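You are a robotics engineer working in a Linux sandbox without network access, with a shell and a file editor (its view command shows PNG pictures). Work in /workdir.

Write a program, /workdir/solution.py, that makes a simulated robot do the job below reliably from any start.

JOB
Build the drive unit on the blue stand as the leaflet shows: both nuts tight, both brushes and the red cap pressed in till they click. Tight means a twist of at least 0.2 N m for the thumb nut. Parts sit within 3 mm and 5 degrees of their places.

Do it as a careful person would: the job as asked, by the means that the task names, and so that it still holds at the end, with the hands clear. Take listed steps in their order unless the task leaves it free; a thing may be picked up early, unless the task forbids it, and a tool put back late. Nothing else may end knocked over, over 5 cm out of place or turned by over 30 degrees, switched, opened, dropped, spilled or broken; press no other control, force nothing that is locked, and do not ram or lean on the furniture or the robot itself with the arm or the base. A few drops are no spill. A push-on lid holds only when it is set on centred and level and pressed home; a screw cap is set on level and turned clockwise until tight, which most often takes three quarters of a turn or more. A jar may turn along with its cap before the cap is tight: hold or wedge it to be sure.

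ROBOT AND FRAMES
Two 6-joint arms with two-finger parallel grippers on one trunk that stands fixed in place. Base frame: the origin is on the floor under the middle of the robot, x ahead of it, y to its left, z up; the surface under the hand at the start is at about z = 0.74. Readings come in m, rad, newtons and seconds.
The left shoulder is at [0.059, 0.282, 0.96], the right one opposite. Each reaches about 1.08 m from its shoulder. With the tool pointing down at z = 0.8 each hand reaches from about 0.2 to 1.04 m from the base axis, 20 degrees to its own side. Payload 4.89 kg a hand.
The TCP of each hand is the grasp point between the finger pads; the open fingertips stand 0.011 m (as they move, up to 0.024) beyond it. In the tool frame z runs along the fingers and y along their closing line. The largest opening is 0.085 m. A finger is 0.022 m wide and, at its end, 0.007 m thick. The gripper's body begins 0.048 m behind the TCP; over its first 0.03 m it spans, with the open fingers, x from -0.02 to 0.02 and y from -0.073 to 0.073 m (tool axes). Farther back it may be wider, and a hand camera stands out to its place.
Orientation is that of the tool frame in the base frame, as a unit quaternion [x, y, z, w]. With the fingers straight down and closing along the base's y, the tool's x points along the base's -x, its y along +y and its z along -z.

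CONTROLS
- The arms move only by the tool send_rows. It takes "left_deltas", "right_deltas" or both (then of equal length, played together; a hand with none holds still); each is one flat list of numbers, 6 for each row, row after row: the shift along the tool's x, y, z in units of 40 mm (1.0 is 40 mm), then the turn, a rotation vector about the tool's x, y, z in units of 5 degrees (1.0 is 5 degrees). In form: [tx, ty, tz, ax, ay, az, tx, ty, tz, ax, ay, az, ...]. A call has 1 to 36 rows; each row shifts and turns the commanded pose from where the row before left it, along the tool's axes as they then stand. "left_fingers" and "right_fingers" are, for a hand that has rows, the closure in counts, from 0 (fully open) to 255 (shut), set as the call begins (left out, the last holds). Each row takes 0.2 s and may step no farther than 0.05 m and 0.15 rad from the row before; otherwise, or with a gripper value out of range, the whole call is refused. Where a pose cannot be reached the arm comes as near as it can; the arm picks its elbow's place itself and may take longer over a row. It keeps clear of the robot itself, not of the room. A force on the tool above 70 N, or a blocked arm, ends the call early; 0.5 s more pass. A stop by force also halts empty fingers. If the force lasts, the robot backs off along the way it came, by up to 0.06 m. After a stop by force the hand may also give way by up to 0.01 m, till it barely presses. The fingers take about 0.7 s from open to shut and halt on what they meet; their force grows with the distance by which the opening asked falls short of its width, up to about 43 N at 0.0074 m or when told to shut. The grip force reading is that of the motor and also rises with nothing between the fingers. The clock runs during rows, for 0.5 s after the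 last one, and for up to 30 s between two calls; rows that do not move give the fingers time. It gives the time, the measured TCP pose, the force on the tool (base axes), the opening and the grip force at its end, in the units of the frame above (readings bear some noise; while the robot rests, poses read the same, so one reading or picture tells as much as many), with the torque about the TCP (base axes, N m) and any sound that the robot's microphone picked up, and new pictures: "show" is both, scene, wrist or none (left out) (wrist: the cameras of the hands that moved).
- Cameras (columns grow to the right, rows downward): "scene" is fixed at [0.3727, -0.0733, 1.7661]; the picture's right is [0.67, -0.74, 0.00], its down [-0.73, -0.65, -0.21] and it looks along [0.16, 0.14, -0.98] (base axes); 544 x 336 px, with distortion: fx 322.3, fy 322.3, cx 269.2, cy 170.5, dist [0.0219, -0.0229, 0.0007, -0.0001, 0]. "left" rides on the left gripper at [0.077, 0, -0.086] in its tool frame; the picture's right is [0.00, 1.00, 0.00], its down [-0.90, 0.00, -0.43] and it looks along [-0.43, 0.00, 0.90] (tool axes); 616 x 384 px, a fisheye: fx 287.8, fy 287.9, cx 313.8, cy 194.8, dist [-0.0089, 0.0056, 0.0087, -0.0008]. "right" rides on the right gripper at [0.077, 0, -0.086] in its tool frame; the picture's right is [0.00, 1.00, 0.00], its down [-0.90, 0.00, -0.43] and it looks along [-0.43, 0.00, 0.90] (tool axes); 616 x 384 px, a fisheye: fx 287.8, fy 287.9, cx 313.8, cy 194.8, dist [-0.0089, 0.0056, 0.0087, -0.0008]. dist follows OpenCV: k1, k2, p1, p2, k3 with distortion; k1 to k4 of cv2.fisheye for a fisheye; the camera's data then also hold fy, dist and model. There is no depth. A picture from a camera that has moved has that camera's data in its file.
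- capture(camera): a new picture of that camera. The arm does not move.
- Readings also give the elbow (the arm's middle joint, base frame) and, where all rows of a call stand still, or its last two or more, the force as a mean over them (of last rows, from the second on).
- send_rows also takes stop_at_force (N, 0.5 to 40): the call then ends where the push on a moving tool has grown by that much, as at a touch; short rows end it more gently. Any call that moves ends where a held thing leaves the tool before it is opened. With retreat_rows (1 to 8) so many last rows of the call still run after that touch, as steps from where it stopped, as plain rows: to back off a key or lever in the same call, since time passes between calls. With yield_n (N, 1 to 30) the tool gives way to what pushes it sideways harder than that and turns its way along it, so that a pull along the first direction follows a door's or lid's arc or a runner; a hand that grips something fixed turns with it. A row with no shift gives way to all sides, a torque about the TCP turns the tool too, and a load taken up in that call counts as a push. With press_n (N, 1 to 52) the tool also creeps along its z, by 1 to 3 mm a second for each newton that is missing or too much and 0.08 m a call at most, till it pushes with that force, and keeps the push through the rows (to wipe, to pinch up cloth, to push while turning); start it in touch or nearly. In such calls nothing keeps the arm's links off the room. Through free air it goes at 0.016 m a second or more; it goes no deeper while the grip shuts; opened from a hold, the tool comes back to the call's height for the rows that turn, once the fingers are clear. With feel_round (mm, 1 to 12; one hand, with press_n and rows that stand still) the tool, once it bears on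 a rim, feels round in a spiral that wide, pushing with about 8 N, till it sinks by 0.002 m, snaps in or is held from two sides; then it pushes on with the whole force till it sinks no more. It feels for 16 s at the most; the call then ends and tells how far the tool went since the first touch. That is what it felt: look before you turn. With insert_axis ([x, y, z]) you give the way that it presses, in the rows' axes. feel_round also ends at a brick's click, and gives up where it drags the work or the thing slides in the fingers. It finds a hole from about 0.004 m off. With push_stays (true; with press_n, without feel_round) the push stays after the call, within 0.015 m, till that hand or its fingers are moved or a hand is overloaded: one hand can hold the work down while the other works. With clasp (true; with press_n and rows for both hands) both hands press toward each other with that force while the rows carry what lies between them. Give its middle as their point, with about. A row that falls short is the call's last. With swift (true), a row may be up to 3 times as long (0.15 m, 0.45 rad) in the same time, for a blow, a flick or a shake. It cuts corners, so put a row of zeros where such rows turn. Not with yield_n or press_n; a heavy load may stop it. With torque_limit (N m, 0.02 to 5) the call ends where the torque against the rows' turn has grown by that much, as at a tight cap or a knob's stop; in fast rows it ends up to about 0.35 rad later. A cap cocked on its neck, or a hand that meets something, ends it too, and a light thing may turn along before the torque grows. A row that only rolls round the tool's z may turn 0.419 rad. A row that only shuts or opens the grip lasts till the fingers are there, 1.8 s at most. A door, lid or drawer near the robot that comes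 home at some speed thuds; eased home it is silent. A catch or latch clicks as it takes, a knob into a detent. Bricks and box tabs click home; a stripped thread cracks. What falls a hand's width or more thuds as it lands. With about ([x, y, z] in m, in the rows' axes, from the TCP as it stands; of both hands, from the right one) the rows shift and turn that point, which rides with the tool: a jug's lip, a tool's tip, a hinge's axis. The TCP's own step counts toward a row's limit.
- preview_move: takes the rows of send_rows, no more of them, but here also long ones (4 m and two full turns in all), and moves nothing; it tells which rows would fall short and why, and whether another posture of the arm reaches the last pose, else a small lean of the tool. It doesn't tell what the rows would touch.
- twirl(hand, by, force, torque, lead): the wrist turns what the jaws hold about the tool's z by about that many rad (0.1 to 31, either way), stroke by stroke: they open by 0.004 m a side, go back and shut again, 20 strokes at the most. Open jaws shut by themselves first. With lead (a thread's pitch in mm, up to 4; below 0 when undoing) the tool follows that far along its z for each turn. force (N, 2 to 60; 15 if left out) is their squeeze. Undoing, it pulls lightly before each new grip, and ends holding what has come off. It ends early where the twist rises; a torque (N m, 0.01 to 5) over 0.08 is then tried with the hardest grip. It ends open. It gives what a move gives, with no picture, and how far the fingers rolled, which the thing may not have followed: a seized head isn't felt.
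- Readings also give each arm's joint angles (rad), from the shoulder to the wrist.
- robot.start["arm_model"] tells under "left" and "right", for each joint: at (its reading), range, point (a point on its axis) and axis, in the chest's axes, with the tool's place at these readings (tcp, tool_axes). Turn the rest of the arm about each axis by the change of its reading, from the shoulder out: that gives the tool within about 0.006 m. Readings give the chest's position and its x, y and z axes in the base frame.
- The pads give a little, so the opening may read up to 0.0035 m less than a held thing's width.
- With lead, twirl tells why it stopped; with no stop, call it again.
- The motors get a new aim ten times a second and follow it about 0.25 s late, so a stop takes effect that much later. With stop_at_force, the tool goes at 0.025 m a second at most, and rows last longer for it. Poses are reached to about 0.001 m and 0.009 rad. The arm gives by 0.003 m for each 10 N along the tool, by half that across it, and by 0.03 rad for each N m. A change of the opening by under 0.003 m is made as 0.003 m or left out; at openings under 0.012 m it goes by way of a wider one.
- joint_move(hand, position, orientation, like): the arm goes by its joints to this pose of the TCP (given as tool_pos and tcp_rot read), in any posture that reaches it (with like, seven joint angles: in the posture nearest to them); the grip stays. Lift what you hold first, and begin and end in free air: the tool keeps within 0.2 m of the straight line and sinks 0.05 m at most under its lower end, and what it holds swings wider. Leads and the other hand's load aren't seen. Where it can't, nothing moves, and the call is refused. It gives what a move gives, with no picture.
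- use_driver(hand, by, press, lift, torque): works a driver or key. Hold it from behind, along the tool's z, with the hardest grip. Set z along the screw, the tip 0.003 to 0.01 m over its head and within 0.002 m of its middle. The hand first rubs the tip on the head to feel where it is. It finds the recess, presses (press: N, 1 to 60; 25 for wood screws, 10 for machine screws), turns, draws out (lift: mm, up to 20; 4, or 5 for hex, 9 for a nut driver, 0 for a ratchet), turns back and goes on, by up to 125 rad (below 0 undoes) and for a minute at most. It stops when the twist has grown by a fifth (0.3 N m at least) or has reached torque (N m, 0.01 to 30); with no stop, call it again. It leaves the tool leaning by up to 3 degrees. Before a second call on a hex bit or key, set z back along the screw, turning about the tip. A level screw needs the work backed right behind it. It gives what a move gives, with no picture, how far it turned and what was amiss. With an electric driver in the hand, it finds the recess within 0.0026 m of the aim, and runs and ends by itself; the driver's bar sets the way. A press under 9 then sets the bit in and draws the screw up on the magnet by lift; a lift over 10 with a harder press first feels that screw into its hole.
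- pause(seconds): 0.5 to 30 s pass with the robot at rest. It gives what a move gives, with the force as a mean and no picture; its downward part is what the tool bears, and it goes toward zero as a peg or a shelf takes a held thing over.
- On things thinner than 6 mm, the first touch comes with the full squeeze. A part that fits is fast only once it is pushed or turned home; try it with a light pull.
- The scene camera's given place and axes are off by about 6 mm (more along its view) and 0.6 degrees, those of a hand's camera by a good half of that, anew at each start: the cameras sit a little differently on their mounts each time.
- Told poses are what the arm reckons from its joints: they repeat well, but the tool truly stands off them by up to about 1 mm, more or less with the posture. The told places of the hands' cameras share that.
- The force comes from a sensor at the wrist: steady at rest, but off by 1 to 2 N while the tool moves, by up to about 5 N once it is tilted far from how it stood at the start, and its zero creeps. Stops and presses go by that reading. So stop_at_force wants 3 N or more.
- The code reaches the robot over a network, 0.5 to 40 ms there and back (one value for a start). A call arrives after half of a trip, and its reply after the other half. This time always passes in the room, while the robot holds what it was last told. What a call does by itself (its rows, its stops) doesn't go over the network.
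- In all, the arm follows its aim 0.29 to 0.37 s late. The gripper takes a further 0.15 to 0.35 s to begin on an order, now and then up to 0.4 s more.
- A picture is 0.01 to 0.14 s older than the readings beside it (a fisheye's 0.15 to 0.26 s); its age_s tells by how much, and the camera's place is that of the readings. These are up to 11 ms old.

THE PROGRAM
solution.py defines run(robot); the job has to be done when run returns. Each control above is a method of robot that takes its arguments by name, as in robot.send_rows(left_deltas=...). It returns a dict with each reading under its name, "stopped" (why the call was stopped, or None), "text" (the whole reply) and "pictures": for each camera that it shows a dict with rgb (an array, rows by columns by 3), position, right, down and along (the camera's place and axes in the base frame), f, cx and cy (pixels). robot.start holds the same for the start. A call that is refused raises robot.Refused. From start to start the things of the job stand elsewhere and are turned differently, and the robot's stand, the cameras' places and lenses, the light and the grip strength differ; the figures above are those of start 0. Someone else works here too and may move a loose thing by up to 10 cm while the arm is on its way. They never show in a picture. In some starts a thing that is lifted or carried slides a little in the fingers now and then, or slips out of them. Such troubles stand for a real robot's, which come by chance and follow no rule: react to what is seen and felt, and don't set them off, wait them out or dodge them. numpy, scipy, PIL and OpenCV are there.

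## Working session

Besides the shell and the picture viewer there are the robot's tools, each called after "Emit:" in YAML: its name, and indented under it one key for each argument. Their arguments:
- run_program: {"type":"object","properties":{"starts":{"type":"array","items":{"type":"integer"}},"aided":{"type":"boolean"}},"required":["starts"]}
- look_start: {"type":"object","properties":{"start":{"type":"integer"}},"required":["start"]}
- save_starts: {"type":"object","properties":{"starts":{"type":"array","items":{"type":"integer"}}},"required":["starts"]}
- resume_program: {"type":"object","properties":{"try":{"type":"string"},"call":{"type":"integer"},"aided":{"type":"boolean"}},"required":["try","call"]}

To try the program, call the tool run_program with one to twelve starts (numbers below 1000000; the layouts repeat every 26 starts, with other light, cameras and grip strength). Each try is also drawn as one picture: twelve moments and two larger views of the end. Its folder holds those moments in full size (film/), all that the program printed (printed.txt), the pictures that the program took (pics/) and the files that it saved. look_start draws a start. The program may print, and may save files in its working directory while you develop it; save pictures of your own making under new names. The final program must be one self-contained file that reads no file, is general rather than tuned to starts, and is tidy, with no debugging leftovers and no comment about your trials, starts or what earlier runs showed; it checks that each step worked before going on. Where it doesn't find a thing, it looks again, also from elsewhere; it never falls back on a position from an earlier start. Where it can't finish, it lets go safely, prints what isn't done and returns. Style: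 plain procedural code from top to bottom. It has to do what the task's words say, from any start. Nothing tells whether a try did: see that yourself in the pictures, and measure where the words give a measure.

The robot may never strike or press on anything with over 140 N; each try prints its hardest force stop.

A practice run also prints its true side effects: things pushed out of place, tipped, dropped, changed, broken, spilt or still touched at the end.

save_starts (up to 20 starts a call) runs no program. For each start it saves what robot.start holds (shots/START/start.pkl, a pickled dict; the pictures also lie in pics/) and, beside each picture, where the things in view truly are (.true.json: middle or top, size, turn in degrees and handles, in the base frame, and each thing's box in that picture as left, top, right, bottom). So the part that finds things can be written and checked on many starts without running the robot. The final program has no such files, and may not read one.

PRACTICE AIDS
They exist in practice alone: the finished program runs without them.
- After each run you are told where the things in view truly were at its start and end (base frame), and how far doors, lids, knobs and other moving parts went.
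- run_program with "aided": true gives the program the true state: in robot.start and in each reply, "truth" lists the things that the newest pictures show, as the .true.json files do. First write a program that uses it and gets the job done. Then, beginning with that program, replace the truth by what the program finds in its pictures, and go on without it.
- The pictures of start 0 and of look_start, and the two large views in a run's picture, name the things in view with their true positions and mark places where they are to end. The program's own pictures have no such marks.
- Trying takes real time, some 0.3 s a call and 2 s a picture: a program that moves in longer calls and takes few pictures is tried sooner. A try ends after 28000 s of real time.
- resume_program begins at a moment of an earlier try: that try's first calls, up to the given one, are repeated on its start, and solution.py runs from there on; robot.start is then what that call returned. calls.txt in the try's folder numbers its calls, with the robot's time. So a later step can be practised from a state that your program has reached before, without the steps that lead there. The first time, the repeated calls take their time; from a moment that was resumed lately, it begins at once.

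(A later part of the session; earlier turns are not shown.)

Emit:
run_program:
  starts: [38,45,39,34]
  aided: true

```text
start 38: the program ran to its end; ended at 1472 s after 762 calls; force stops 0; side effects: none; picture: runs/027_start38/film.png
truly, at the start (base frame, m): end shield middle [0.751, 0.164, 0.803], turned 89.0 degrees; field stack middle [0.745, 0.283, 0.763], turned -55.0 degrees; motor armature middle [0.628, 0.01, 0.766], turned 106.0 degrees; brush bracket middle [0.759, -0.004, 0.763], turned -121.0 degrees; ball bearing middle [0.582, -0.074, 0.759], turned -90.0 degrees; short sleeve middle [0.452, 0.075, 0.753], turned -116.0 degrees; long sleeve middle [0.424, 0.361, 0.757], turned 98.0 degrees; thick washer middle [0.494, 0.351, 0.758], turned -86.0 degrees; ball bearing middle [0.582, -0.128, 0.759], turned -90.0 degrees; short sleeve middle [0.63, 0.192, 0.753], turned -108.0 degrees; long sleeve middle [0.656, 0.158, 0.757], turned 72.0 degrees; thick washer middle [0.498, 0.297, 0.758], turned -86.0 degrees; shaft collar middle [0.679, 0.118, 0.749], turned -44.0 degrees; cooling fan middle [0.758, 0.035, 0.746], turned 57.0 degrees; belt pulley middle [0.51, 0.016, 0.749], turned -23.0 degrees; thumb nut middle [0.533, 0.414, 0.747], turned 36.0 degrees
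truly, at the end (base frame, m): end shield middle [0.615, 0.05, 0.843], turned 90.0 degrees; field stack middle [0.616, 0.05, 0.83], turned -90.0 degrees; motor armature middle [0.615, 0.05, 0.85], turned 56.0 degrees; brush bracket middle [0.616, 0.05, 0.878], turned -90.0 degrees; ball bearing middle [0.616, 0.05, 0.892], turned -79.0 degrees; short sleeve middle [0.655, 0.05, 0.801], turned -117.0 degrees; long sleeve middle [0.576, 0.05, 0.862], turned 97.0 degrees; thick washer middle [0.577, 0.051, 0.889], turned -85.0 degrees; ball bearing middle [0.615, 0.05, 0.792], turned -92.0 degrees; short sleeve middle [0.576, 0.05, 0.801], turned -104.0 degrees; long sleeve middle [0.654, 0.05, 0.862], turned 72.0 degrees; thick washer middle [0.654, 0.05, 0.889], turned -85.0 degrees; shaft collar middle [0.616, 0.05, 0.904], turned -33.0 degrees; cooling fan middle [0.615, 0.05, 0.918], turned 60.0 degrees; belt pulley middle [0.615, 0.05, 0.933], turned -23.0 degrees; thumb nut middle [0.576, 0.05, 0.904], turned 52.0 degrees
7 50.07]
   advanced [ 0.64  0.59 47.07] 7.83 F[-3.1  0.  -1.9] Tz-0.03 o17.5 ['stopped in row 4 ( FORCE']
   felt [ 2.13  1.65 39.21] F[-3.2 -1.3 -2.8] Tz0.10 o17.5 ['the left tool went since the first touch: [0.0011, 0.0009, -0.0075]', 'stopped in row 3 (left hand): it sank and bears again, or is held from two sides; the commanded pose is now the measured one']
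   inhand [-0.76  0.01 -0.67] [-0.02 -1.38  0.02] -11 0.73 0.37 #114
   before [ 0.52  0.77 43.52]
   advanced [ 0.62 -0.03  7.22] 7.83 F[-3.6  0.2 -1.1] Tz-0.02 o17.5 
   stuck? 0.57 3.45 0.67 0.28 #115
   SEAT collar 0.69 -0.01 | empty fan 0.10 #116
== state 685: collar (array([0.01, 0.38, 0.3 ]), 0) 2769s cpu210 clock1338
   PLAN fan left 0 56 [1.18 0.03 0.  ] True
   closely [-0.02  0.42 -0.  ] 0.85 0.78 #117
   grasp  F[-1.1 -0.5  1.7] Tz0.01 o55.4 
   inhand [0.01 0.06 0.15] [ 0.08 -0.93  0.26] -12 0.70 0.69 #118
   before [ 0.8   0.76 42.86]
   advanced [0.1  0.66 0.56] 0.00 F[-0.3  0.1  2.7] Tz0.00 o55.4 ['stopped in row 15  FORCE']
   pin rod's end [ 0.39 -0.05] 0.72 #119
   pin shaft's end [0.55 0.77] 0.70 #120
   SEAT fan 0.69 -0.21 | empty pulley 0.17 #121
== state 707: fan (array([0.01, 0.38, 0.7 ]), 0) 2827s cpu212 clock1376
   PLAN pulley left 0 40 [1.29 0.   0.  ] True
   closely [ 0.17  0.59 -0.  ] 0.78 0.75 #122
   grasp  F[-0.9 -1.1  1.3] Tz0.01 o39.3 
   inhand [ 0.06  0.09 -0.  ] [-0.   -0.01  0.  ] -1 0.60 0.60 #123
   before [ 0.52  0.77 31.1 ]
   advanced [0.92 0.47 0.5 ] 0.00 F[-0.7  0.7  2.2] Tz-0.01 o39.3 ['stopped in row 12  FORCE']
   pin shaft's end [0.33 0.47] 0.53 #124
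   SEAT pulley 0.76 -0.41 | empty cap 0.04 #125
== state 729: pulley (array([0.01, 0.38, 0.7 ]), 0) 2888s cpu215 clock1412
   PLAN cap right 0 17 [1.38 0.   1.51] True
   closely [0.41 0.43 0.  ] 0.90 0.84 #126
   grasp  F[-0.3  0.9  1.3] Tz0.02 o16.8 
   inhand [-0.01  0.01 -0.46] [ 0.01 -0.68  0.  ] -11 0.84 0.82 #127
   pin shaft's end [0.19 0.28] 0.67 #128
   before [ 0.32 -0.   13.05]
   advanced [-0.07  0.65  2.65] 0 F[0.8 0.2 1.9] Tz0.00 o16.8 ['stopped in row 7 ( FORCE']
   SEAT cap 0.62 0.27 | empty #129
== state 752: cap  2959s cpu218 clock1453
   press 2.96 [0.08 0.67 3.06] F[-0.3  0.4  1.6] Tz0.00 o0.0 
   press 1.66 [0.08 0.67 2.96] F[-0.2  0.5  3.2] Tz-0.01 o0.0 
   press 0.36 [0.28 0.77 2.76] F[-0.2  0.6  7. ] Tz0.00 o0.0 
   press -0.94 [0.48 0.97 2.66] F[-0.2  0.3  8.9] Tz0.00 o0.0 
   press -2.24 [0.78 1.17 1.76] F[-0.2  0.   9. ] Tz0.00 o0.0 ['heard: snap']
The drive unit is built.

start 45: the program ran to its end; ended at 1433 s after 713 calls; force stops 0; side effects: none; picture: runs/027_start45/film.png
truly, at the start (base frame, m): end shield middle [0.733, 0.189, 0.803], turned 100.0 degrees; field stack middle [0.731, 0.328, 0.763], turned 68.0 degrees; motor armature middle [0.734, -0.151, 0.763], turned 169.0 degrees; brush bracket middle [0.722, -0.051, 0.763], turned -118.0 degrees; ball bearing middle [0.594, -0.073, 0.759], turned -89.0 degrees; short sleeve middle [0.761, 0.083, 0.753], turned -107.0 degrees; long sleeve middle [0.494, 0.02, 0.757], turned -38.0 degrees; thick washer middle [0.493, 0.345, 0.758], turned -105.0 degrees; ball bearing middle [0.596, -0.127, 0.759], turned -89.0 degrees; short sleeve middle [0.64, 0.291, 0.753], turned -17.0 degrees; long sleeve middle [0.521, 0.415, 0.757], turned -119.0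 degrees; thick washer middle [0.479, 0.292, 0.758], turned -105.0 degrees; shaft collar middle [0.423, -0.28, 0.747], turned 168.0 degrees; cooling fan middle [0.418, 0.0, 0.746], turned -13.0 degrees; belt pulley middle [0.474, 0.078, 0.749], turned -137.0 degrees; thumb nut middle [0.582, 0.085, 0.753], turned 26.0 degrees
truly, at the end (base frame, m): end shield middle [0.615, 0.05, 0.843], turned 91.0 degrees; field stack middle [0.615, 0.05, 0.83], turned 90.0 degrees; motor armature middle [0.615, 0.05, 0.85], turned 90.0 degrees; brush bracket middle [0.615, 0.05, 0.878], turned 90.0 degrees; ball bearing middle [0.615, 0.05, 0.892], turned -101.0 degrees; short sleeve middle [0.654, 0.05, 0.801], turned -126.0 degrees; long sleeve middle [0.654, 0.05, 0.862], turned -38.0 degrees; thick washer middle [0.577, 0.049, 0.889], turned -105.0 degrees; ball bearing middle [0.615, 0.05, 0.792], turned -80.0 degrees; short sleeve middle [0.576, 0.049, 0.801], turned -13.0 degrees; long sleeve middle [0.576, 0.05, 0.862], turned -129.0 degrees; thick washer middle [0.654, 0.05, 0.889], turned -102.0 degrees; shaft collar middle [0.615, 0.05, 0.904], turned 167.0 degrees; cooling fan middle [0.615, 0.05, 0.918], turned 2.0 degrees; belt pulley middle [0.615, 0.05, 0.933], turned -135.0 degrees; thumb nut middle [0.654, 0.05, 0.898], turned -56.0 degrees
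2] F[-1.6  7.1 -0.3] Tz0.19 o0.0 
   press -2.60 [ 7.9 11.2] 2.10 [0.42 0.22] F[-2.4  9.   0.6] Tz0.15 o0.0 
   press -3.80 [ 9.9 13.4] 1.20 [0.32 0.12] F[-2.1 11.   1. ] Tz0.17 o0.0 ['heard: snap']
   press -5.00 [13.5 15.9] 0.80 [0.32 0.12] F[-2.  14.6  0.9] Tz0.16 o0.0 
   press -6.20 [14.7 17.6] -0.00 [0.72 0.32] F[-2.7 15.8  2.3] Tz0.18 o0.0 ['heard: snap']
   PLAN collar right 0 17.80 [1.21 0.   1.5 ] True
   closely [-0.1  -0.01  0.  ] 0.90 0.78 #110
   grasp  F[-0.3 -1.2  0.5] Tz0.01 o17.5 
   inhand [-0.04  0.08 -0.24] [0.01 0.3  0.01] -12 0.69 0.68 #111
   pin shaft's end [-0.13 -0.2 ] 0.72 #112
   before [ 0.97 -0.36 58.34]
   advanced [ 0.97 -0.26  0.74] 0.00 F[-0.8 -1.1  1.1] Tz0.00 o17.5 ['stopped in row 16  FORCE']
   pin shaft's end [ 0.12 -0.06] 0.86 #113
== state 643: collar (array([ 1.26, -0.37,  0.3 ]), 0) 3026s cpu190 clock1308
   PLAN fan left 0 56 [1.18 0.02 0.  ] True
   closely [0.01 0.02 0.  ] 0.89 0.81 #114
   grasp  F[0.  0.3 0.2] Tz0.01 o55.5 
   inhand [0.01 0.03 0.  ] [-0.06 -1.47  0.22] -9 0.77 0.77 #115
   before [ 0.21  0.16 43.03]
   advanced [0.45 0.41 0.82] 0.00 F[-0.3  0.5  1. ] Tz0.02 o55.5 ['stopped in row 13  FORCE']
   pin shaft's end [0.26 0.07] 0.87 #116
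== state 663: fan (array([ 0.26, -0.37,  0.7 ]), 0) 3092s cpu192 clock1347
   PLAN pulley left 0 40 [1.29 0.   0.  ] True
   closely [0.08 0.29 0.  ] 0.73 0.71 #117
   grasp  F[-0.2  0.3  0.3] Tz0.02 o40.0 
   inhand [-0.06  0.07 -0.  ] [-0. -0.  0.] -1 0.59 0.59 #118
   before [ 0.04  0.52 31.3 ]
   advanced [0.44 0.22 0.6 ] 0.00 F[-0.1  0.1  0.7] Tz0.01 o40.0 ['stopped in row 13  FORCE']
   pin shaft's end [ 0.23 -0.18] 0.69 #119
== state 681: pulley (array([ 0.26, -0.37,  0.7 ]), 0) 3145s cpu194 clock1377
   PLAN cap right 0 17 [1.38 0.   1.51] True
   closely [0.25 0.07 0.  ] 0.91 0.87 #120
   grasp  F[-0.2 -1.4 -0.2] Tz0.00 o16.8 
   inhand [-0.02  0.26 -0.48] [ 0.12 -0.63  0.11] -11 0.84 0.81 #121
   pin shaft's end [ 0.15 -0.08] 0.68 #122
   before [ 1.   -0.33 13.59]
   advanced [ 1.1  -0.03  2.69] 0 F[-0.3 -1.5  1.2] Tz0.01 o16.8 ['stopped in row 7 ( FORCE']
== state 703: cap  3210s cpu197 clock1414
   press 2.76 [ 0.52 -0.1   2.86] F[-0.3 -1.1  0.4] Tz0.02 o0.0 
   press 1.46 [ 0.52 -0.2   2.76] F[-0.2 -1.2  2.6] Tz0.03 o0.0 
   press 0.16 [0.62 0.   2.56] F[-0.1 -1.1  6.4] Tz0.03 o0.0 
   press -1.14 [0.72 0.1  2.46] F[-0.7 -1.   8.3] Tz0.03 o0.0 
   press -2.44 [ 0.52 -0.1   1.56] F[-0.2 -1.   8.3] Tz0.02 o0.0 ['heard: snap']
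The drive unit is built.

start 39: the program ran to its end; ended at 1169 s after 583 calls; force stops 0; side effects: none; picture: runs/027_start39/film.png
truly, at the start (base frame, m): end shield middle [0.82, 0.127, 0.803], turned -16.0 degrees; field stack middle [0.716, 0.303, 0.763], turned -8.0 degrees; motor armature middle [0.669, 0.101, 0.764], turned -97.0 degrees; brush bracket middle [0.747, -0.047, 0.756], turned 72.0 degrees; ball bearing middle [0.613, -0.078, 0.759], turned -91.0 degrees; short sleeve middle [0.628, 0.414, 0.753], turned 79.0 degrees; long sleeve middle [0.81, 0.253, 0.757], turned -96.0 degrees; thick washer middle [0.553, 0.344, 0.758], turned -100.0 degrees; ball bearing middle [0.611, -0.132, 0.759], turned -91.0 degrees; short sleeve middle [0.738, 0.037, 0.753], turned -2.0 degrees; long sleeve middle [0.583, 0.32, 0.766], turned -110.0 degrees; thick washer middle [0.544, 0.291, 0.758], turned -100.0 degrees; shaft collar middle [0.845, -0.076, 0.747], turned 158.0 degrees; cooling fan middle [0.572, 0.003, 0.746], turned -73.0 degrees; belt pulley middle [0.579, 0.075, 0.749], turned 72.0 degrees; thumb nut middle [0.582, 0.138, 0.747], turned -157.0 degrees
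truly, at the end (base frame, m): end shield middle [0.665, 0.05, 0.843], turned 90.0 degrees; field stack middle [0.666, 0.05, 0.83], turned -89.0 degrees; motor armature middle [0.665, 0.05, 0.85], turned 160.0 degrees; brush bracket middle [0.666, 0.05, 0.878], turned 91.0 degrees; ball bearing middle [0.665, 0.05, 0.792], turned -91.0 degrees; short sleeve middle [0.705, 0.05, 0.801], turned 78.0 degrees; long sleeve middle [0.627, 0.049, 0.862], turned -85.0 degrees; thick washer middle [0.627, 0.05, 0.889], turned -100.0 degrees; ball bearing middle [0.666, 0.05, 0.892], turned -95.0 degrees; short sleeve middle [0.626, 0.05, 0.801], turned -151.0 degrees; long sleeve middle [0.705, 0.051, 0.862], turned -99.0 degrees; thick washer middle [0.705, 0.05, 0.889], turned -99.0 degrees; shaft collar middle [0.666, 0.05, 0.904], turned 158.0 degrees; cooling fan middle [0.666, 0.05, 0.918], turned -57.0 degrees; belt pulley middle [0.666, 0.05, 0.933], turned 75.0 degrees; thumb nut middle [0.626, 0.05, 0.904], turned -156.0 degrees
0.58] F[-2.8 11.7  1.2] Tz0.17 o0.0 
   press -5.00 [13.5 11.8] -0.40 [ 0.33 -0.18] F[-4.1 14.9  2.3] Tz0.07 o0.0 ['heard: snap, snap']
   press -6.20 [16.   16.69] -0.60 [ 0.43 -0.08] F[-3.9 17.4  1.9] Tz0.07 o0.0 
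   press -7.40 [18.8  19.69] -0.70 [ 0.33 -0.08] F[-4.5 20.2  3.7] Tz0.07 o0.0 
   PLAN collar right 0 17.80 [1.21 0.   1.5 ] True
   closely [-0.32  0.27 -0.  ] 0.86 0.75 #87
   grasp  F[ 0.3 -0.7  1.1] Tz0.01 o18.0 
   inhand [-0.01  0.18  0.  ] [ 0. -0.  0.] -1 0.49 0.49 #88
   pin shaft's end [-0.22  0.28] 0.70 #89
   before [-0.46  0.24 58.9 ]
   advanced [-0.26  0.54  0.5 ] 0.00 F[ 0.3 -0.5  1.7] Tz0.01 o18.0 ['stopped in row 17  FORCE']
   pin rod's end [0.51 1.09] 0.73 #90
   pin shaft's end [0.12 0.59] 0.77 #91
== state 518: collar (array([0.13, 0.14, 0.3 ]), 0) 2130s cpu173 clock1042
   PLAN fan left 0 56 [1.18 0.52 0.  ] True
   closely [-0.29  0.46 -0.  ] 0.83 0.78 #92
   grasp  F[-0.6 -0.2  0.5] Tz-0.01 o55.5 
   inhand [0.04 0.03 0.04] [-0.12 -1.71  0.43] -9 0.77 0.73 #93
   before [-0.19  1.26 43.08]
   advanced [0.81 0.06 0.58] 0.00 F[-0.6 -0.2  1.8] Tz-0.03 o55.5 ['stopped in row 13  FORCE']
   pin shaft's end [ 0.49 -0.15] 0.85 #94
== state 537: fan (array([0.13, 0.13, 0.7 ]), 0) 2197s cpu175 clock1082
   PLAN pulley left -15 40 [1.79 0.53 0.51] True
   closely [-0.18  0.12 -0.  ] 0.77 0.72 #95
   grasp  F[-1.1 -0.4  0.3] Tz0.01 o39.5 
   inhand [ 0.16 -0.03 -0.04] [-0. -0. -0.] -1 0.55 0.55 #96
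   pin shaft's end [ 0.09 -0.25] 0.89 #97
   before [ 0.62  0.38 31.61]
   advanced [0.62 0.48 0.71] 0.00 F[-0.6 -1.1  1.5] Tz0.03 o39.5 ['stopped in row 12  FORCE']
   pin shaft's end [ 0.22 -0.03] 0.58 #98
== state 555: pulley (array([0.13, 0.13, 0.7 ]), 0) 2252s cpu178 clock1112
   PLAN cap left 75 17 [2.1  2.16 4.13] True
   closely [-0.25 -0.25 -0.  ] 0.86 0.83 #99
   grasp  F[-0.9 -0.6 -0.2] Tz-0.03 o16.8 
   inhand [0.03 0.16 0.09] [ 0. -0.  0.] -1 0.84 0.84 #100
   pin shaft's end [1.63 1.34] 0.74 #101
   before [ 1.31  1.59 13.34]
   advanced [2.   0.67 2.36] 0.00 F[-1.5  1.4  3.5] Tz0.28 o16.8 ['stopped in row 7 ( FORCE']
== state 573: cap  2315s cpu184 clock1148
   press 1.56 [-0.22 -0.29  1.67] F[-0.2 -0.5  1.4] Tz0.01 o0.0 
   press 0.26 [-0.22 -0.29  1.47] F[-0.3 -0.6  3.2] Tz0.00 o0.0 
   press -1.04 [-0.22 -0.39  1.27] F[-0.2 -0.5  7.2] Tz0.00 o0.0 
   press -2.34 [-0.12 -0.39  1.17] F[-0.4 -0.4  9.1] Tz0.00 o0.0 
   press -3.64 [-0.42 -0.19  0.37] F[-0.9 -0.5  9.5] Tz-0.02 o0.0 ['heard: snap']
The drive unit is built.

start 34: the program ran to its end; ended at 1244 s after 646 calls; force stops 0; side effects: none; picture: runs/027_start34/film.png
truly, at the start (base frame, m): end shield middle [0.598, 0.17, 0.803], turned -123.0 degrees; field stack middle [0.779, 0.38, 0.763], turned 45.0 degrees; motor armature middle [0.772, 0.049, 0.76], turned 122.0 degrees; brush bracket middle [0.776, 0.228, 0.756], turned 10.0 degrees; ball bearing middle [0.71, 0.023, 0.764], turned -149.0 degrees; short sleeve middle [0.54, 0.061, 0.753], turned 100.0 degrees; long sleeve middle [0.858, 0.183, 0.757], turned 131.0 degrees; thick washer middle [0.609, 0.428, 0.758], turned -90.0 degrees; ball bearing middle [0.699, -0.019, 0.759], turned -93.0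 degrees; short sleeve middle [0.517, 0.224, 0.753], turned 178.0 degrees; long sleeve middle [0.517, 0.397, 0.757], turned 72.0 degrees; thick washer middle [0.609, 0.374, 0.758], turned -90.0 degrees; shaft collar middle [0.508, -0.084, 0.747], turned 20.0 degrees; cooling fan middle [0.848, 0.107, 0.746], turned -57.0 degrees; belt pulley middle [0.557, -0.094, 0.749], turned -91.0 degrees; thumb nut middle [0.702, 0.508, 0.747], turned 141.0 degrees
truly, at the end (base frame, m): end shield middle [0.715, 0.15, 0.843], turned 90.0 degrees; field stack middle [0.715, 0.15, 0.83], turned 89.0 degrees; motor armature middle [0.715, 0.15, 0.85], turned 35.0 degrees; brush bracket middle [0.715, 0.149, 0.878], turned 90.0 degrees; ball bearing middle [0.716, 0.15, 0.792], turned -100.0 degrees; short sleeve middle [0.755, 0.15, 0.801], turned 100.0 degrees; long sleeve middle [0.677, 0.15, 0.862], turned 133.0 degrees; thick washer middle [0.676, 0.15, 0.889], turned -90.0 degrees; ball bearing middle [0.715, 0.15, 0.892], turned -101.0 degrees; short sleeve middle [0.676, 0.15, 0.801], turned 178.0 degrees; long sleeve middle [0.755, 0.15, 0.862], turned 71.0 degrees; thick washer middle [0.754, 0.149, 0.889], turned -90.0 degrees; shaft collar middle [0.715, 0.15, 0.904], turned 20.0 degrees; cooling fan middle [0.716, 0.15, 0.918], turned -59.0 degrees; belt pulley middle [0.716, 0.15, 0.933], turned -90.0 degrees; thumb nut middle [0.754, 0.15, 0.898], turned 105.0 degrees
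2.1] Tz0.18 o0.0 
   press -5.00 [13.6 14.5] -0.13 [-0.08  0.43] F[-4.7 14.8  2.7] Tz0.18 o0.0 ['heard: snap, snap']
   press -6.20 [17.7 17.4] -0.43 [0.02 0.53] F[-4.  18.9  3.5] Tz0.19 o0.0 
   PLAN collar right 0 17.80 [1.21 0.   1.8 ] True
   closely [0.27 0.62 0.  ] 0.89 0.75 #97
   grasp  F[-0.1 -0.3  0.2] Tz0.01 o18.0 
   inhand [-0.05  0.05 -0.  ] [-0.  0.  0.] -1 0.72 0.72 #98
   pin shaft's end [0.51 0.49] 0.70 #99
   before [ 1.54  0.46 57.9 ]
   advanced [ 0.84 -0.04  0.3 ] 0.00 F[-0.4 -0.4  1.4] Tz0.04 o18.0 ['stopped in row 19  FORCE']
   pin rod's end [0.37 0.05] 0.74 #100
   pin shaft's end [0.69 0.36] 0.76 #101
   SEAT collar 0.64 0.00 | empty fan 0.10 #102
== state 569: collar (array([0.36, 0.28, 0.3 ]), 0) 2391s cpu135 clock1105
   PLAN fan left 0 56 [1.18 0.01 0.  ] True
   closely [-0.07  0.16 -0.  ] 0.85 0.77 #103
   grasp  F[-1.7  1.2  0.3] Tz-0.03 o55.6 
   inhand [0.04 0.   0.15] [ 0.03 -1.72 -0.04] -12 0.81 0.75 #104
   before [-0.1   0.34 42.86]
   advanced [ 0.6  -0.06  0.46] 0.00 F[-1.8  1.2  1. ] Tz-0.01 o55.6 ['stopped in row 15  FORCE']
   pin shaft's end [0.17 0.31] 0.83 #105
   SEAT fan 0.69 0.01 | empty pulley 0.17 #106
== state 592: fan (array([1.36, 0.28, 0.7 ]), 0) 2469s cpu137 clock1152
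   PLAN pulley left 0 40 [1.29 0.   0.  ] True
   closely [-0.3   0.33 -0.  ] 0.73 0.69 #107
   grasp  F[-1.8  1.4  1. ] Tz-0.03 o40.0 
   inhand [-0.02  0.    0.  ] [-0. -0. -0.] -1 0.58 0.58 #108
   before [-0.29  0.85 31.6 ]
   advanced [0.31 0.45 0.7 ] 0.00 F[-2.2  1.3  1. ] Tz-0.01 o40.0 ['stopped in row 12  FORCE']
   pin shaft's end [0.22 0.49] 0.57 #109
   SEAT pulley 0.79 -0.07 | empty cap 0.07 #110
== state 614: pulley (array([1.36, 0.28, 0.7 ]), 0) 2532s cpu140 clock1188
   PLAN cap left 0 17 [1.38 0.   1.5 ] True
   closely [0.26 0.26 0.  ] 0.89 0.85 #111
   grasp  F[-2.1  1.1  0.1] Tz-0.01 o16.8 
   inhand [-0.04  0.04 -0.5 ] [ 0.02 -0.31  0.  ] -11 0.83 0.80 #112
   before [-0.02  0.78 13.1 ]
   advanced [0.68 0.58 2.5 ] 0.00 F[-2.1  1.2  0.8] Tz-0.04 o16.8 ['stopped in row 7 ( FORCE']
   SEAT cap 0.63 0.33 | empty #113
== state 636: cap  2601s cpu143 clock1226
   press 2.86 [ 0.52 -0.61  2.96] F[-2.4  1.5  1.3] Tz0.01 o0.0 
   press 1.56 [ 0.52 -0.61  2.86] F[-2.3  0.9  3.3] Tz0.01 o0.0 
   press 0.26 [ 0.62 -0.61  2.66] F[-2.2  1.   6.8] Tz0.01 o0.0 
   press -1.04 [ 0.72 -0.71  2.46] F[-2.5  1.1  8.8] Tz0.01 o0.0 
   press -2.34 [ 0.82 -1.01  1.66] F[-2.7  0.9  9.4] Tz0.01 o0.0 ['heard: snap']
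The drive unit is built.
```

```bash
cd /workdir; cat > rep.sh <<'EOF'
# rep.sh RUN : condensed report
for d in /workdir/runs/$1_start*; do echo "--- $d"; grep -E "${2:-Setback|search|account|Not fin|built|CLEAR|False|Trace|Error|felt|wiggled}" $d/printed.txt | sed 's/; the commanded pose is now the measured one//; s/np.float64//g; s/array//g' | cut -c1-${3:-150}; done
EOF
sh rep.sh 027; sh rep.sh 027 'stroke|limit' 120;  sh rep.sh 027 'SEAT|stuck'| awk '{$NF="";printf "%s;",$0}'
```

```text
--- /workdir/runs/027_start34
   PLAN bearing left 60 30 [2.04 7.84 2.24] False
   wiggled [0.6  2.71 0.05] F[-2.9  4.3  0.5] Tz-0.04 o14.0 
The drive unit is built.
--- /workdir/runs/027_start38
   CLEAR armature
   felt [ 0.19  0.42 37.87] F[-1.3  0.  -1.7] Tz-0.01 o12.9 ['the left tool went since the first touch: [-0.0008, 0.0003, -0.0792]']
   felt [-0.11  1.73  1.15] F[-1.6 -2.7 -0.5] Tz0.01 o12.9 ['the left tool went since the first touch: [-0.0005, 0.002, -0.0002]', 'stopped in row 3 (
   search armature [(([724., 374., 760.]), (0.73), 90)]
   PLAN nut left -135 25 [2.4  1.58 1.72] False
   felt [-2.47  3.63 -2.52] F[-6.   0.1 -1.8] Tz0.52 o24.4 ['the left tool went since the first touch: [-0.0027, 0.0045, -0.0115]', 'stopped in row 3 
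   wiggled [0.04 2.88 0.31] F[-0.2  1.2  0.8] Tz0.00 o13.9 
   felt [ 2.13  1.65 39.21] F[-3.2 -1.3 -2.8] Tz0.10 o17.5 ['the left tool went since the first touch: [0.0011, 0.0009, -0.0075]', 'stopped in row 3 (
The drive unit is built.
--- /workdir/runs/027_start39
   CLEAR armature
   search armature [(([740., 417., 760.]), (0.72), 90)]
The drive unit is built.
--- /workdir/runs/027_start45
Setback: the fingers met something on their way to the armature
Setback: the right arm was stopped: stopped in row 11 (right hand): the held thing left the tool
   account [ 733.73 -151.12  858.9 ] False False 0
   search armature [(([ 702., -151.,  760.]), (0.73), 87)]
   PLAN armature right 90 39.30 [1.5  0.31 0.08] False
   felt [-3.03 -0.84  2.92] F[ 0.1  0.3 -3.6] Tz0.00 o23.5 ['the right tool went since the first touch: [-0.0006, -0.0003, -0.0273]', 'stopped in row 
   felt [-1.91  1.69  3.  ] F[-0.4  1.4  1.6] Tz-0.02 o23.5 ['the right tool went since the first touch: [-0.0028, -0.0007, 0.0001]']
Setback: the armature would not go in
   search bracket [(([701., -26., 756.]), (0.8), 0)]
   felt [ 0.02  0.07 -2.5 ] F[4.  0.5 6.9] Tz0.03 o24.5 ['the left tool went since the first touch: [0.0003, -0.0005, -0.0034]']
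   wiggled [  0.82 -10.97  -0.36] F[-1.  -1.3 -1.1] Tz0.02 o14.0 ['stopped in row 3 ( FORCE']
   wiggled [  0.68 -10.78  -0.14] F[-0.5 -1.2 -0.4] Tz0.02 o14.0 ['stopped in row 4 ( FORCE']
   wiggled [  0.79 -11.09   0.01] F[-1.8 -2.6 -0.9] Tz0.03 o14.0 ['stopped in row 4 ( FORCE']
   wiggled [ 0.14 -2.76  0.11] F[-2.  -4.3  0. ] Tz0.07 o14.0 
The drive unit is built.
--- /workdir/runs/027_start34
   stroke 0 -47.51 F[-1.8  0.6  2.3] Tz0.01 o24.8 
   stroke 11 -47.51 F[-1.8  1.3 -0.1] Tz0.00 o24.4 
   stroke 22 -46.90 F[-1.5  0.9  2.3] Tz0.19 o24.4 
   stroke 23 31.82 F[-1.9  2.3 -2.2] Tz-0.21 o24.8 ['stopped in row 4 (left hand): the torque grew by the amount asked']
   stroke 24 33.85 F[-1.9  4.1 -0.9] Tz-0.36 o24.4 ['stopped in row 4 (left hand): the torque grew by the amount asked']
   stroke 25 44.08 F[-0.5  3.9 -0.5] Tz-0.23 o24.8 ['stopped in row 3 (left hand): the torque grew by the amount asked']
   limit 0.30 26.38 44.90 F[ 0.6  3.7 -1.1] Tz-0.26 o24.4 ['stopped in row 4 (left hand): the torque grew by the amount 
   limit 0.36 22.63 44.40 F[-2.   3.6 -1. ] Tz-0.29 o24.4 ['stopped in row 4 (left hand): the torque grew by the amount 
   limit 0.44 -43.15 43.90 F[-1.7  2.1 -0.5] Tz-0.20 o24.8 ['stopped in row 5 (left hand): the torque grew by the amount
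   limit 0.55 -46.64 44.60 F[-1.5  1.7 -0.3] Tz0.16 o24.4 
   limit 0.21 46.70 45.10 F[-1.   3.5 -1.9] Tz-0.30 o24.8 ['stopped in row 3 (left hand): the torque grew by the amount 
--- /workdir/runs/027_start38
   stroke 0 -47.47 F[-0.4 -0.4 -0.3] Tz0.02 o24.8 
   stroke 11 -47.73 F[-0.5 -0.4  2.8] Tz0.02 o24.8 
   stroke 22 -47.36 F[-0.3 -0.8  0. ] Tz0.12 o24.8 
   stroke 23 36.65 F[-2.   2.2  0.4] Tz-0.29 o24.8 ['stopped in row 3 (left hand): the torque grew by the amount asked']
   stroke 24 28.42 F[-1.   1.7 -0.4] Tz-0.22 o24.8 ['stopped in row 4 (left hand): the torque grew by the amount asked']
   stroke 25 33.42 F[ 0.4  2.2 -0.2] Tz-0.27 o24.4 ['stopped in row 4 (left hand): the torque grew by the amount asked']
   limit 0.30 26.41 32.80 F[-1.   2.3  1. ] Tz-0.17 o24.4 ['stopped in row 4 (left hand): the torque grew by the amount 
   limit 0.36 -21.84 32.60 F[-1.1  2.4  0.5] Tz-0.23 o24.4 ['stopped in row 5 (left hand): the torque grew by the amount
   limit 0.44 -45.87 33.40 F[-0.3  0.4  0.7] Tz0.29 o24.8 
   limit 0.55 -45.98 32.50 F[1.6 1.1 0. ] Tz0.20 o24.4 
   limit 0.21 34.73 32.90 F[-2.3  2.7 -0.6] Tz-0.21 o24.8 ['stopped in row 4 (left hand): the torque grew by the amount 
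--- /workdir/runs/027_start39
   stroke 0 -46.88 F[ 3.1 -2.2  1.8] Tz-0.01 o24.5 
   stroke 11 -47.13 F[-0.3 -0.1  0.4] Tz0.02 o24.8 
   stroke 22 -42.81 F[-0.5  1.8  0.6] Tz-0.27 o24.8 ['stopped in row 5 (left hand): the torque grew by the amount asked'
   stroke 23 39.67 F[-1.1  2.   0.3] Tz-0.35 o24.5 ['stopped in row 3 (left hand): the torque grew by the amount asked']
   stroke 24 32.31 F[-0.7  2.7  0.8] Tz-0.23 o24.8 ['stopped in row 4 (left hand): the torque grew by the amount asked']
   limit 0.30 39.41 36.60 F[-1.   1.9  0.3] Tz-0.35 o24.5 ['stopped in row 4 (left hand): the torque grew by the amount 
   limit 0.36 27.30 37.10 F[-0.2  2.3  0.1] Tz-0.33 o24.8 ['stopped in row 4 (left hand): the torque grew by the amount 
   limit 0.44 -45.49 37.00 F[-0.9 -0.2  0.6] Tz0.20 o24.8 
   limit 0.55 -45.28 36.70 F[-1.1 -0.8  0.7] Tz0.23 o24.8 
   limit 0.21 46.57 36.50 F[-1.7  2.7  1. ] Tz-0.34 o24.5 ['stopped in row 3 (left hand): the torque grew by the amount 
--- /workdir/runs/027_start45
   stroke 0 -47.57 F[0.  0.3 0.9] Tz0.04 o24.8 
   stroke 11 -47.67 F[-0.1  0.2  0.4] Tz0.03 o24.8 
   stroke 22 -46.95 F[ 1.5 -1.7  1.5] Tz0.20 o24.8 
   stroke 28 -46.80 F[-0.2  1.5  0.4] Tz0.10 o24.8 ['stopped in row 5 (left hand): the torque grew by the amount asked']
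   stroke 29 -21.46 F[0.3 0.1 0.5] Tz-0.08 o24.5 ['stopped in row 5 (left hand): the torque grew by the amount asked']
   stroke 30 -24.74 F[1.4 2.2 0.6] Tz-0.06 o24.8 ['stopped in row 5 (left hand): the torque grew by the amount asked']
   limit 0.30 -45.16 19.70 F[0.1 0.6 0.4] Tz0.12 o24.5 
   limit 0.36 -45.06 19.80 F[0.4 0.4 0.2] Tz0.10 o24.5 
   limit 0.44 -45.21 19.60 F[0.2 0.  0.4] Tz0.10 o24.5 
   limit 0.55 -45.42 19.30 F[0.2 0.5 0.2] Tz0.10 o24.5 
   limit 0.21 -27.57 20.10 F[0.2 0.2 0.5] Tz-0.08 o24.8 ['stopped in row 5 (left hand): the torque grew by the amount as
--- ;SEAT shield 0.76 -0.10 | empty bearing 0.13 ;stuck? 0.29 8.09 0.52 -0.03 ;SEAT bearing 0.48 0.15 | empty short sleeve 0.13 ;SEAT short sleeve 0.81 0.04 | empty short sleeve 0.20 ;SEAT short sleeve 0.82 -0.01 | empty field 0.20 ;SEAT field 0.67 0.08 | empty armature 0.10 ;SEAT armature 0.59 0.04 | empty long sleeve 0.03 ;SEAT long sleeve 0.55 -0.09 | empty long sleeve 0.13 ;SEAT long sleeve 0.71 -0.11 | empty bracket 0.28 ;SEAT bracket 0.69 0.30 | empty bearing 0.01 ;stuck? 0.38 4.20 0.39 0.07 ;SEAT bearing 0.30 0.04 | empty washer 0.25 ;stuck? 0.45 3.50 0.44 0.03 ;SEAT washer 0.52 0.03 | empty washer 0.19 ;stuck? 0.25 3.23 0.30 0.02 ;SEAT washer 0.51 0.08 | empty nut 0.11 ;SEAT nut 0.89 -0.01 | empty nut 0.12 ;SEAT nut 0.84 -0.03 | empty brush 0.15 ;SEAT brush 0.55 0.26 | empty brush 0.13 ;SEAT brush 0.65 0.24 | empty collar 0.18 ;SEAT collar 0.64 0.00 | empty fan 0.10 ;SEAT fan 0.69 0.01 | empty pulley 0.17 ;SEAT pulley 0.79 -0.07 | empty cap 0.07 ;SEAT cap 0.63 0.33 | empty ;--- ;SEAT shield 0.76 -0.22 | empty bearing 0.12 ;stuck? 0.26 7.16 0.53 -0.07 ;SEAT bearing 0.50 -0.12 | empty short sleeve 0.12 ;SEAT short sleeve 0.74 -0.01 | empty short sleeve 0.18 ;SEAT short sleeve 0.75 -0.07 | empty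 field 0.11 ;SEAT field 0.67 -0.15 | empty armature 0.15 ;SEAT armature 0.61 -0.21 | empty long sleeve 0.04 ;SEAT long sleeve 0.69 -0.12 | empty long sleeve 0.15 ;SEAT long sleeve 0.67 -0.14 | empty bracket 0.16 ;SEAT bracket 0.70 0.36 | empty bearing -0.02 ;stuck? 0.13 7.88 0.40 0.01 ;SEAT bearing 0.38 0.35 | empty washer 0.32 ;stuck? 0.32 6.64 0.30 0.04 ;SEAT washer 0.44 0.08 | empty washer 0.17 ;stuck? 0.11 5.16 0.24 0.04 ;SEAT washer 0.46 0.08 | empty nut 0.07 ;SEAT nut 0.82 -0.48 | empty nut 0.11 ;stuck? 0.33 4.22 0.58 0.16 ;SEAT nut 0.82 -0.61 | empty brush 0.17 ;SEAT brush 0.56 0.11 | empty brush 0.13 ;SEAT brush 0.61 0.10 | empty collar 0.16 ;stuck? 0.57 3.45 0.67 0.28 ;SEAT collar 0.69 -0.01 | empty fan 0.10 ;SEAT fan 0.69 -0.21 | empty pulley 0.17 ;SEAT pulley 0.76 -0.41 | empty cap 0.04 ;SEAT cap 0.62 0.27 | empty ;--- ;stuck? 0.28 9.10 0.52 -0.06 ;stuck? 0.37 4.42 0.40 0.04 ;stuck? 0.39 6.17 0.33 0.00 ;stuck? 0.26 6.00 0.35 0.10 ;--- ;stuck? 0.27 7.42 0.52 -0.02 ;stuck? 0.70 3.93 0.71 -0.00 ;stuck? 0.64 3.74 0.73 -0.04 ;stuck? 0.36 4.20 0.37 0.09 ;stuck? 0.45 6.37 0.37 0.04 ;stuck? 0.22 5.75 0.31 0.11 ;stuck? 0 0 0.82 0.00 ;
```

View /workdir/runs/027_start38/film.png

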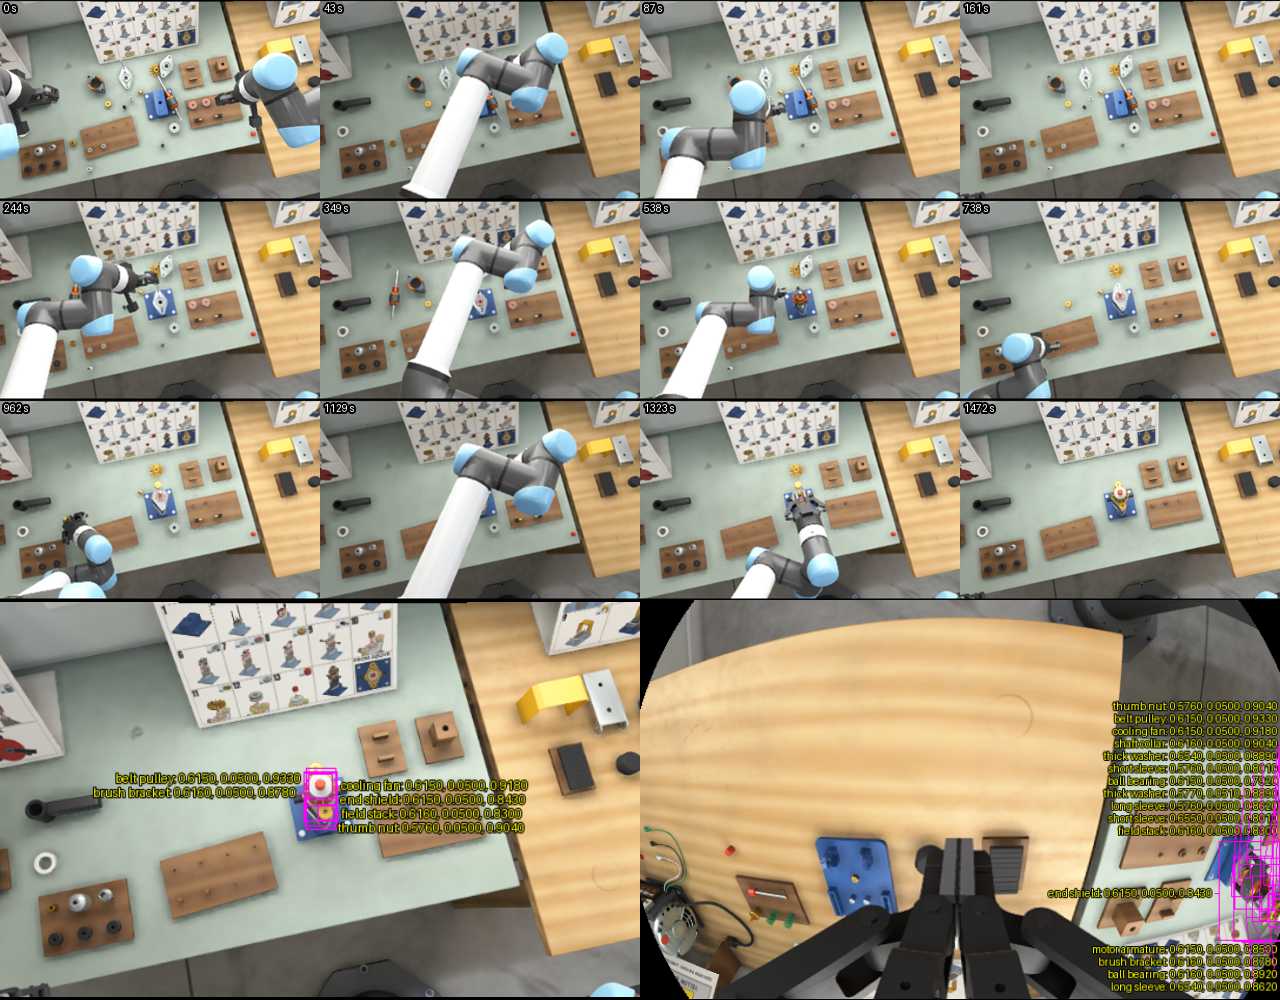

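```bash
cd /workdir && cat > blk.sh <<'EOF'
# blk.sh DIR KIND : log blocks of a kind
grep -v '^   pin \|SEAT' /workdir/runs/$1/printed.txt | awk -v k="PLAN $2" 'index($0,k){p=1} p{print} /== state/{p=0}' | sed "s/; the commanded pose is now the measured one//; s/np.float64//g; s/array//g; s/'stopped in row [0-9]* *(* FORCE'/F/; s/the [a-z]* tool went since the first touch://; s/  */ /g" | cut -c1-${3:-130}
EOF
sh blk.sh 027_start45 armature; echo; sh blk.sh 027_start45 nut | grep -v 'stroke\|limit'; sh blk.sh 027_start45 brush
```

```text
 PLAN armature right -75 23.60 [3.61 6.44 2.15] True
 closely [-0.11 -0.42 0.03] 0.72 0.71 #21
Setback: the fingers met something on their way to the armature
== state 190: armature 762s cpu109 clock382
 PLAN armature right -90 23.60 [3.76 3.32 2.69] True
 closely [-0.3 0.17 0.21] 0.71 0.69 #22
 grasp F[ 1.3 -0.2 0.2] Tz0.01 o23.5 
Setback: the right arm was stopped: stopped in row 11 (right hand): the held thing left the tool
 account [ 733.73 -151.12 858.9 ] False False 0
 search armature [(([ 702., -151., 760.]), (0.73), 87)]
== state 214: armature 829s cpu115 clock421
 PLAN armature right 90 39.30 [1.5 0.31 0.08] False
 closely [0.09 0.15 0.55] 0.68 0.67 #34
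 grasp F[ 0.3 -0.7 -0.3] Tz-0.03 o39.3 
 inhand [-0.05 0.3 0. ] [-0. -0. 0.2] -1 0.68 0.68 #35
 down [ 0.06 0.05 -0.02] F[ 0. -0.1 -5.2] Tz0.01 o39.3 [F]
 PLAN armature right 60 23.60 [3.65 1.09 2.52] True
 closely [-0.73 0.73 0.07] 0.74 0.68 #36
 grasp F[ 1.7 0.6 -0.1] Tz-0.02 o23.5 
 inhand [8.97 0.03 7.89] [ 0.14 39.41 0.6 ] -13 0.37 0.10 #37
 inhand [8.97 0.03 7.89] [ 0.14 39.41 0.6 ] -13 0.37 0.10 #38
 inhand [-0.01 -0.02 -0. ] [ 0. -0. 0.] -1 0.50 0.50 #39
 inhand [ 1.88 -0.24 -2.68] [-0.05 3.7 0.14] -5 0.53 0.48 #41
 before [-0.44 -0.31 52.84]
 advanced [-0.34 -0.31 51.84] 0 F[-0.4 -0.3 -3.4] Tz-0.02 o23.5 [F]
 inhand [-0.01 -0.01 -0. ] [-0. 0. 0.] -1 0.53 0.53 #43
 before [-0.74 -0.34 54.04]
 advanced [-1.96 -0.55 50. ] 0 F[-0.7 -0.7 -5.9] Tz-0.01 o23.5 [F]
 felt [-3.03 -0.84 2.92] F[ 0.1 0.3 -3.6] Tz0.00 o23.5 [' [-0.0006, -0.0003, -0.0273]', 'stopped in row 3 (right hand): it sank an
 inhand [-0.01 0.05 -0. ] [ 0. 0. -0.] -1 0.59 0.59 #45
 before [-2.32 -0.97 5.18]
 advanced [-2.35 -0.77 2.9 ] 0 F[-3.6 -1. -5.7] Tz0.00 o23.5 [F]
 inhand [0.01 0.02 0. ] [0. 0. 0.] -1 0.55 0.55 #47
 before [-2.36 -0.84 5.3 ]
 advanced [-2.16 -0.67 3. ] 0 F[-2.8 -1. -4.1] Tz0.00 o23.5 [F]
 felt [-1.91 1.69 3. ] F[-0.4 1.4 1.6] Tz-0.02 o23.5 [' [-0.0028, -0.0007, 0.0001]']
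 inhand [0.03 0.08 0.01] [0. 0. 0.] -1 0.52 0.52 #49
Setback: the armature would not go in
== state 311: armature 1241s cpu135 clock626
 PLAN armature right 60 23.60 [3.65 1.09 2.52] True
 closely [-0.87 0.73 0.19] 0.74 0.66 #51
 grasp F[ 1.9 0.7 -0.4] Tz0.02 o23.5 
 inhand [10.14 0.26 7.17] [-0.02 43.66 -0.03] -12 0.59 0.12 #52
 inhand [10.14 0.26 7.17] [-0.02 43.66 -0.03] -12 0.59 0.12 #53
 inhand [-0.05 0.09 -0.02] [0.01 0. 0. ] -1 0.69 0.69 #54
 inhand [-0.05 0.05 -0.01] [-0. 0. -0.] -1 0.65 0.65 #56
 before [ 0.2 -1.05 52.22]
 advanced [ 0.36 -0.41 1.52] 0.00 F[-0.8 0.5 -3.7] Tz0.00 o23.5 [F]
== state 336: armature (([ 1.27, -0.37, 0.25]), 0) 1328s cpu143 clock674

 PLAN nut left 45 25 [3. 3.17 1.55] True
 closely [-0.16 0.34 -0. ] 0.63 0.79 #87
 grasp F[-1.9 0.4 0.4] Tz0.14 o24.8 
 inhand [ 0.12 -0.04 0.12] [-0. -0. 0.] -1 0.80 0.80 #88
 before [ 0.34 -0.14 12.06]
 advanced [0.72 0.29 0.2 ] 0.00 F[-2.8 1.2 0.8] Tz0.27 o24.8 [F]
== state 442: nut (([ 0.26, -0.39, 0.2 ]), 0) 1701s cpu176 clock880
 PLAN nut left 0 25 [1. 0. 0.01] True
 closely [-0.01 0.38 0. ] 0.89 0.81 #93
 grasp F[0. 0.2 0.7] Tz0.01 o24.5 
 inhand [-0.05 -0.07 -0. ] [-0. -0. -0.] -1 0.69 0.69 #94
 before [ 0.56 0.43 12. ]
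 advanced [0.76 0.53 7.8 ] 0.00 F[-0.7 0.3 -0.7] Tz0.01 o24.5 [F]
 inhand [0.57 0.1 0. ] [ 0. 0.12 -0.02] -1 0.83 0.83 #97
 before [ 0.52 0.6 11.4 ]
 advanced [0.22 0.7 8.8 ] 0.00 F[-0.4 0.1 -0.5] Tz0.01 o24.5 [F]
 felt [ 0.02 0.07 -2.5 ] F[4. 0.5 6.9] Tz0.03 o24.5 [' [0.0003, -0.0005, -0.0034]']
 stuck? 0 0 0.82 0.00 #98
== state 540: nut (([78.26, -0.34, -5.8 ]), 0) 2629s cpu179 clock1101
 PLAN brush right 90 13.70 [1.88 0.15 0.65] True
 closely [0.49 0.08 0. ] 0.83 0.73 #99
 grasp F[-0.1 -1.5 -0.9] Tz0.02 o14.5 
 inhand [-0.02 0.1 -0.47] [ 0.05 -0.67 0.24] -12 0.57 0.54 #100
 before [ 1.33 -20.34 0.23]
 advanced [ 0.57 -17.61 0.43] 0.00 F[-0.9 -4.1 -0.5] Tz0.05 o14.0 [F]
 wiggled [ 0.82 -10.97 -0.36] F[-1. -1.3 -1.1] Tz0.02 o14.0 [F]
 inhand [ 0. 0.25 -0.47] [ 0.03 -1.02 -0.53] -12 0.56 0.53 #101
 before [ 1.17 -19.39 -0. ]
 advanced [ 0.74 -17.92 0.45] 0.00 F[-1. -0.5 0.3] Tz0.02 o14.0 [F]
 wiggled [ 0.68 -10.78 -0.14] F[-0.5 -1.2 -0.4] Tz0.02 o14.0 [F]
 inhand [-0.02 0.11 -0. ] [ 0. 0. -0.04] -1 0.55 0.55 #102
 before [ 0.46 -19.55 -0.24]
 advanced [ 0.56 -18.65 -0.04] 0.00 F[-0.4 -0.7 -1.2] Tz0.01 o14.0 [F]
 wiggled [ 0.79 -11.09 0.01] F[-1.8 -2.6 -0.9] Tz0.03 o14.0 [F]
 inhand [-0.02 0.03 -0. ] [ 0. 0. -0.03] -1 0.55 0.55 #103
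 before [ 0.28 -19.33 0.26]
 advanced [ 0.7 -10.86 0.21] 0.00 F[-1.5 -2.8 -1.2] Tz0.03 o14.0 [F]
 wiggled [ 0.14 -2.76 0.11] F[-2. -4.3 0. ] Tz0.07 o14.0 
== state 587: brush 2823s cpu184 clock1194
 PLAN brush right -90 13.70 [2.17 0.15 0.65] True
 closely [0.31 0.02 0. ] 0.81 0.75 #104
 grasp F[ 0.2 -1.1 0.5] Tz-0.01 o14.0 
 inhand [-0.01 0.04 0. ] [ 0. -0. -0.04] -1 0.76 0.76 #105
 before [-0.44 19.45 -0.11]
 advanced [-0.54 1.95 -0.21] 0.00 F[-0.3 -0.2 -1.8] Tz0.01 o14.0 
== state 607: brush 2879s cpu187 clock1234
```

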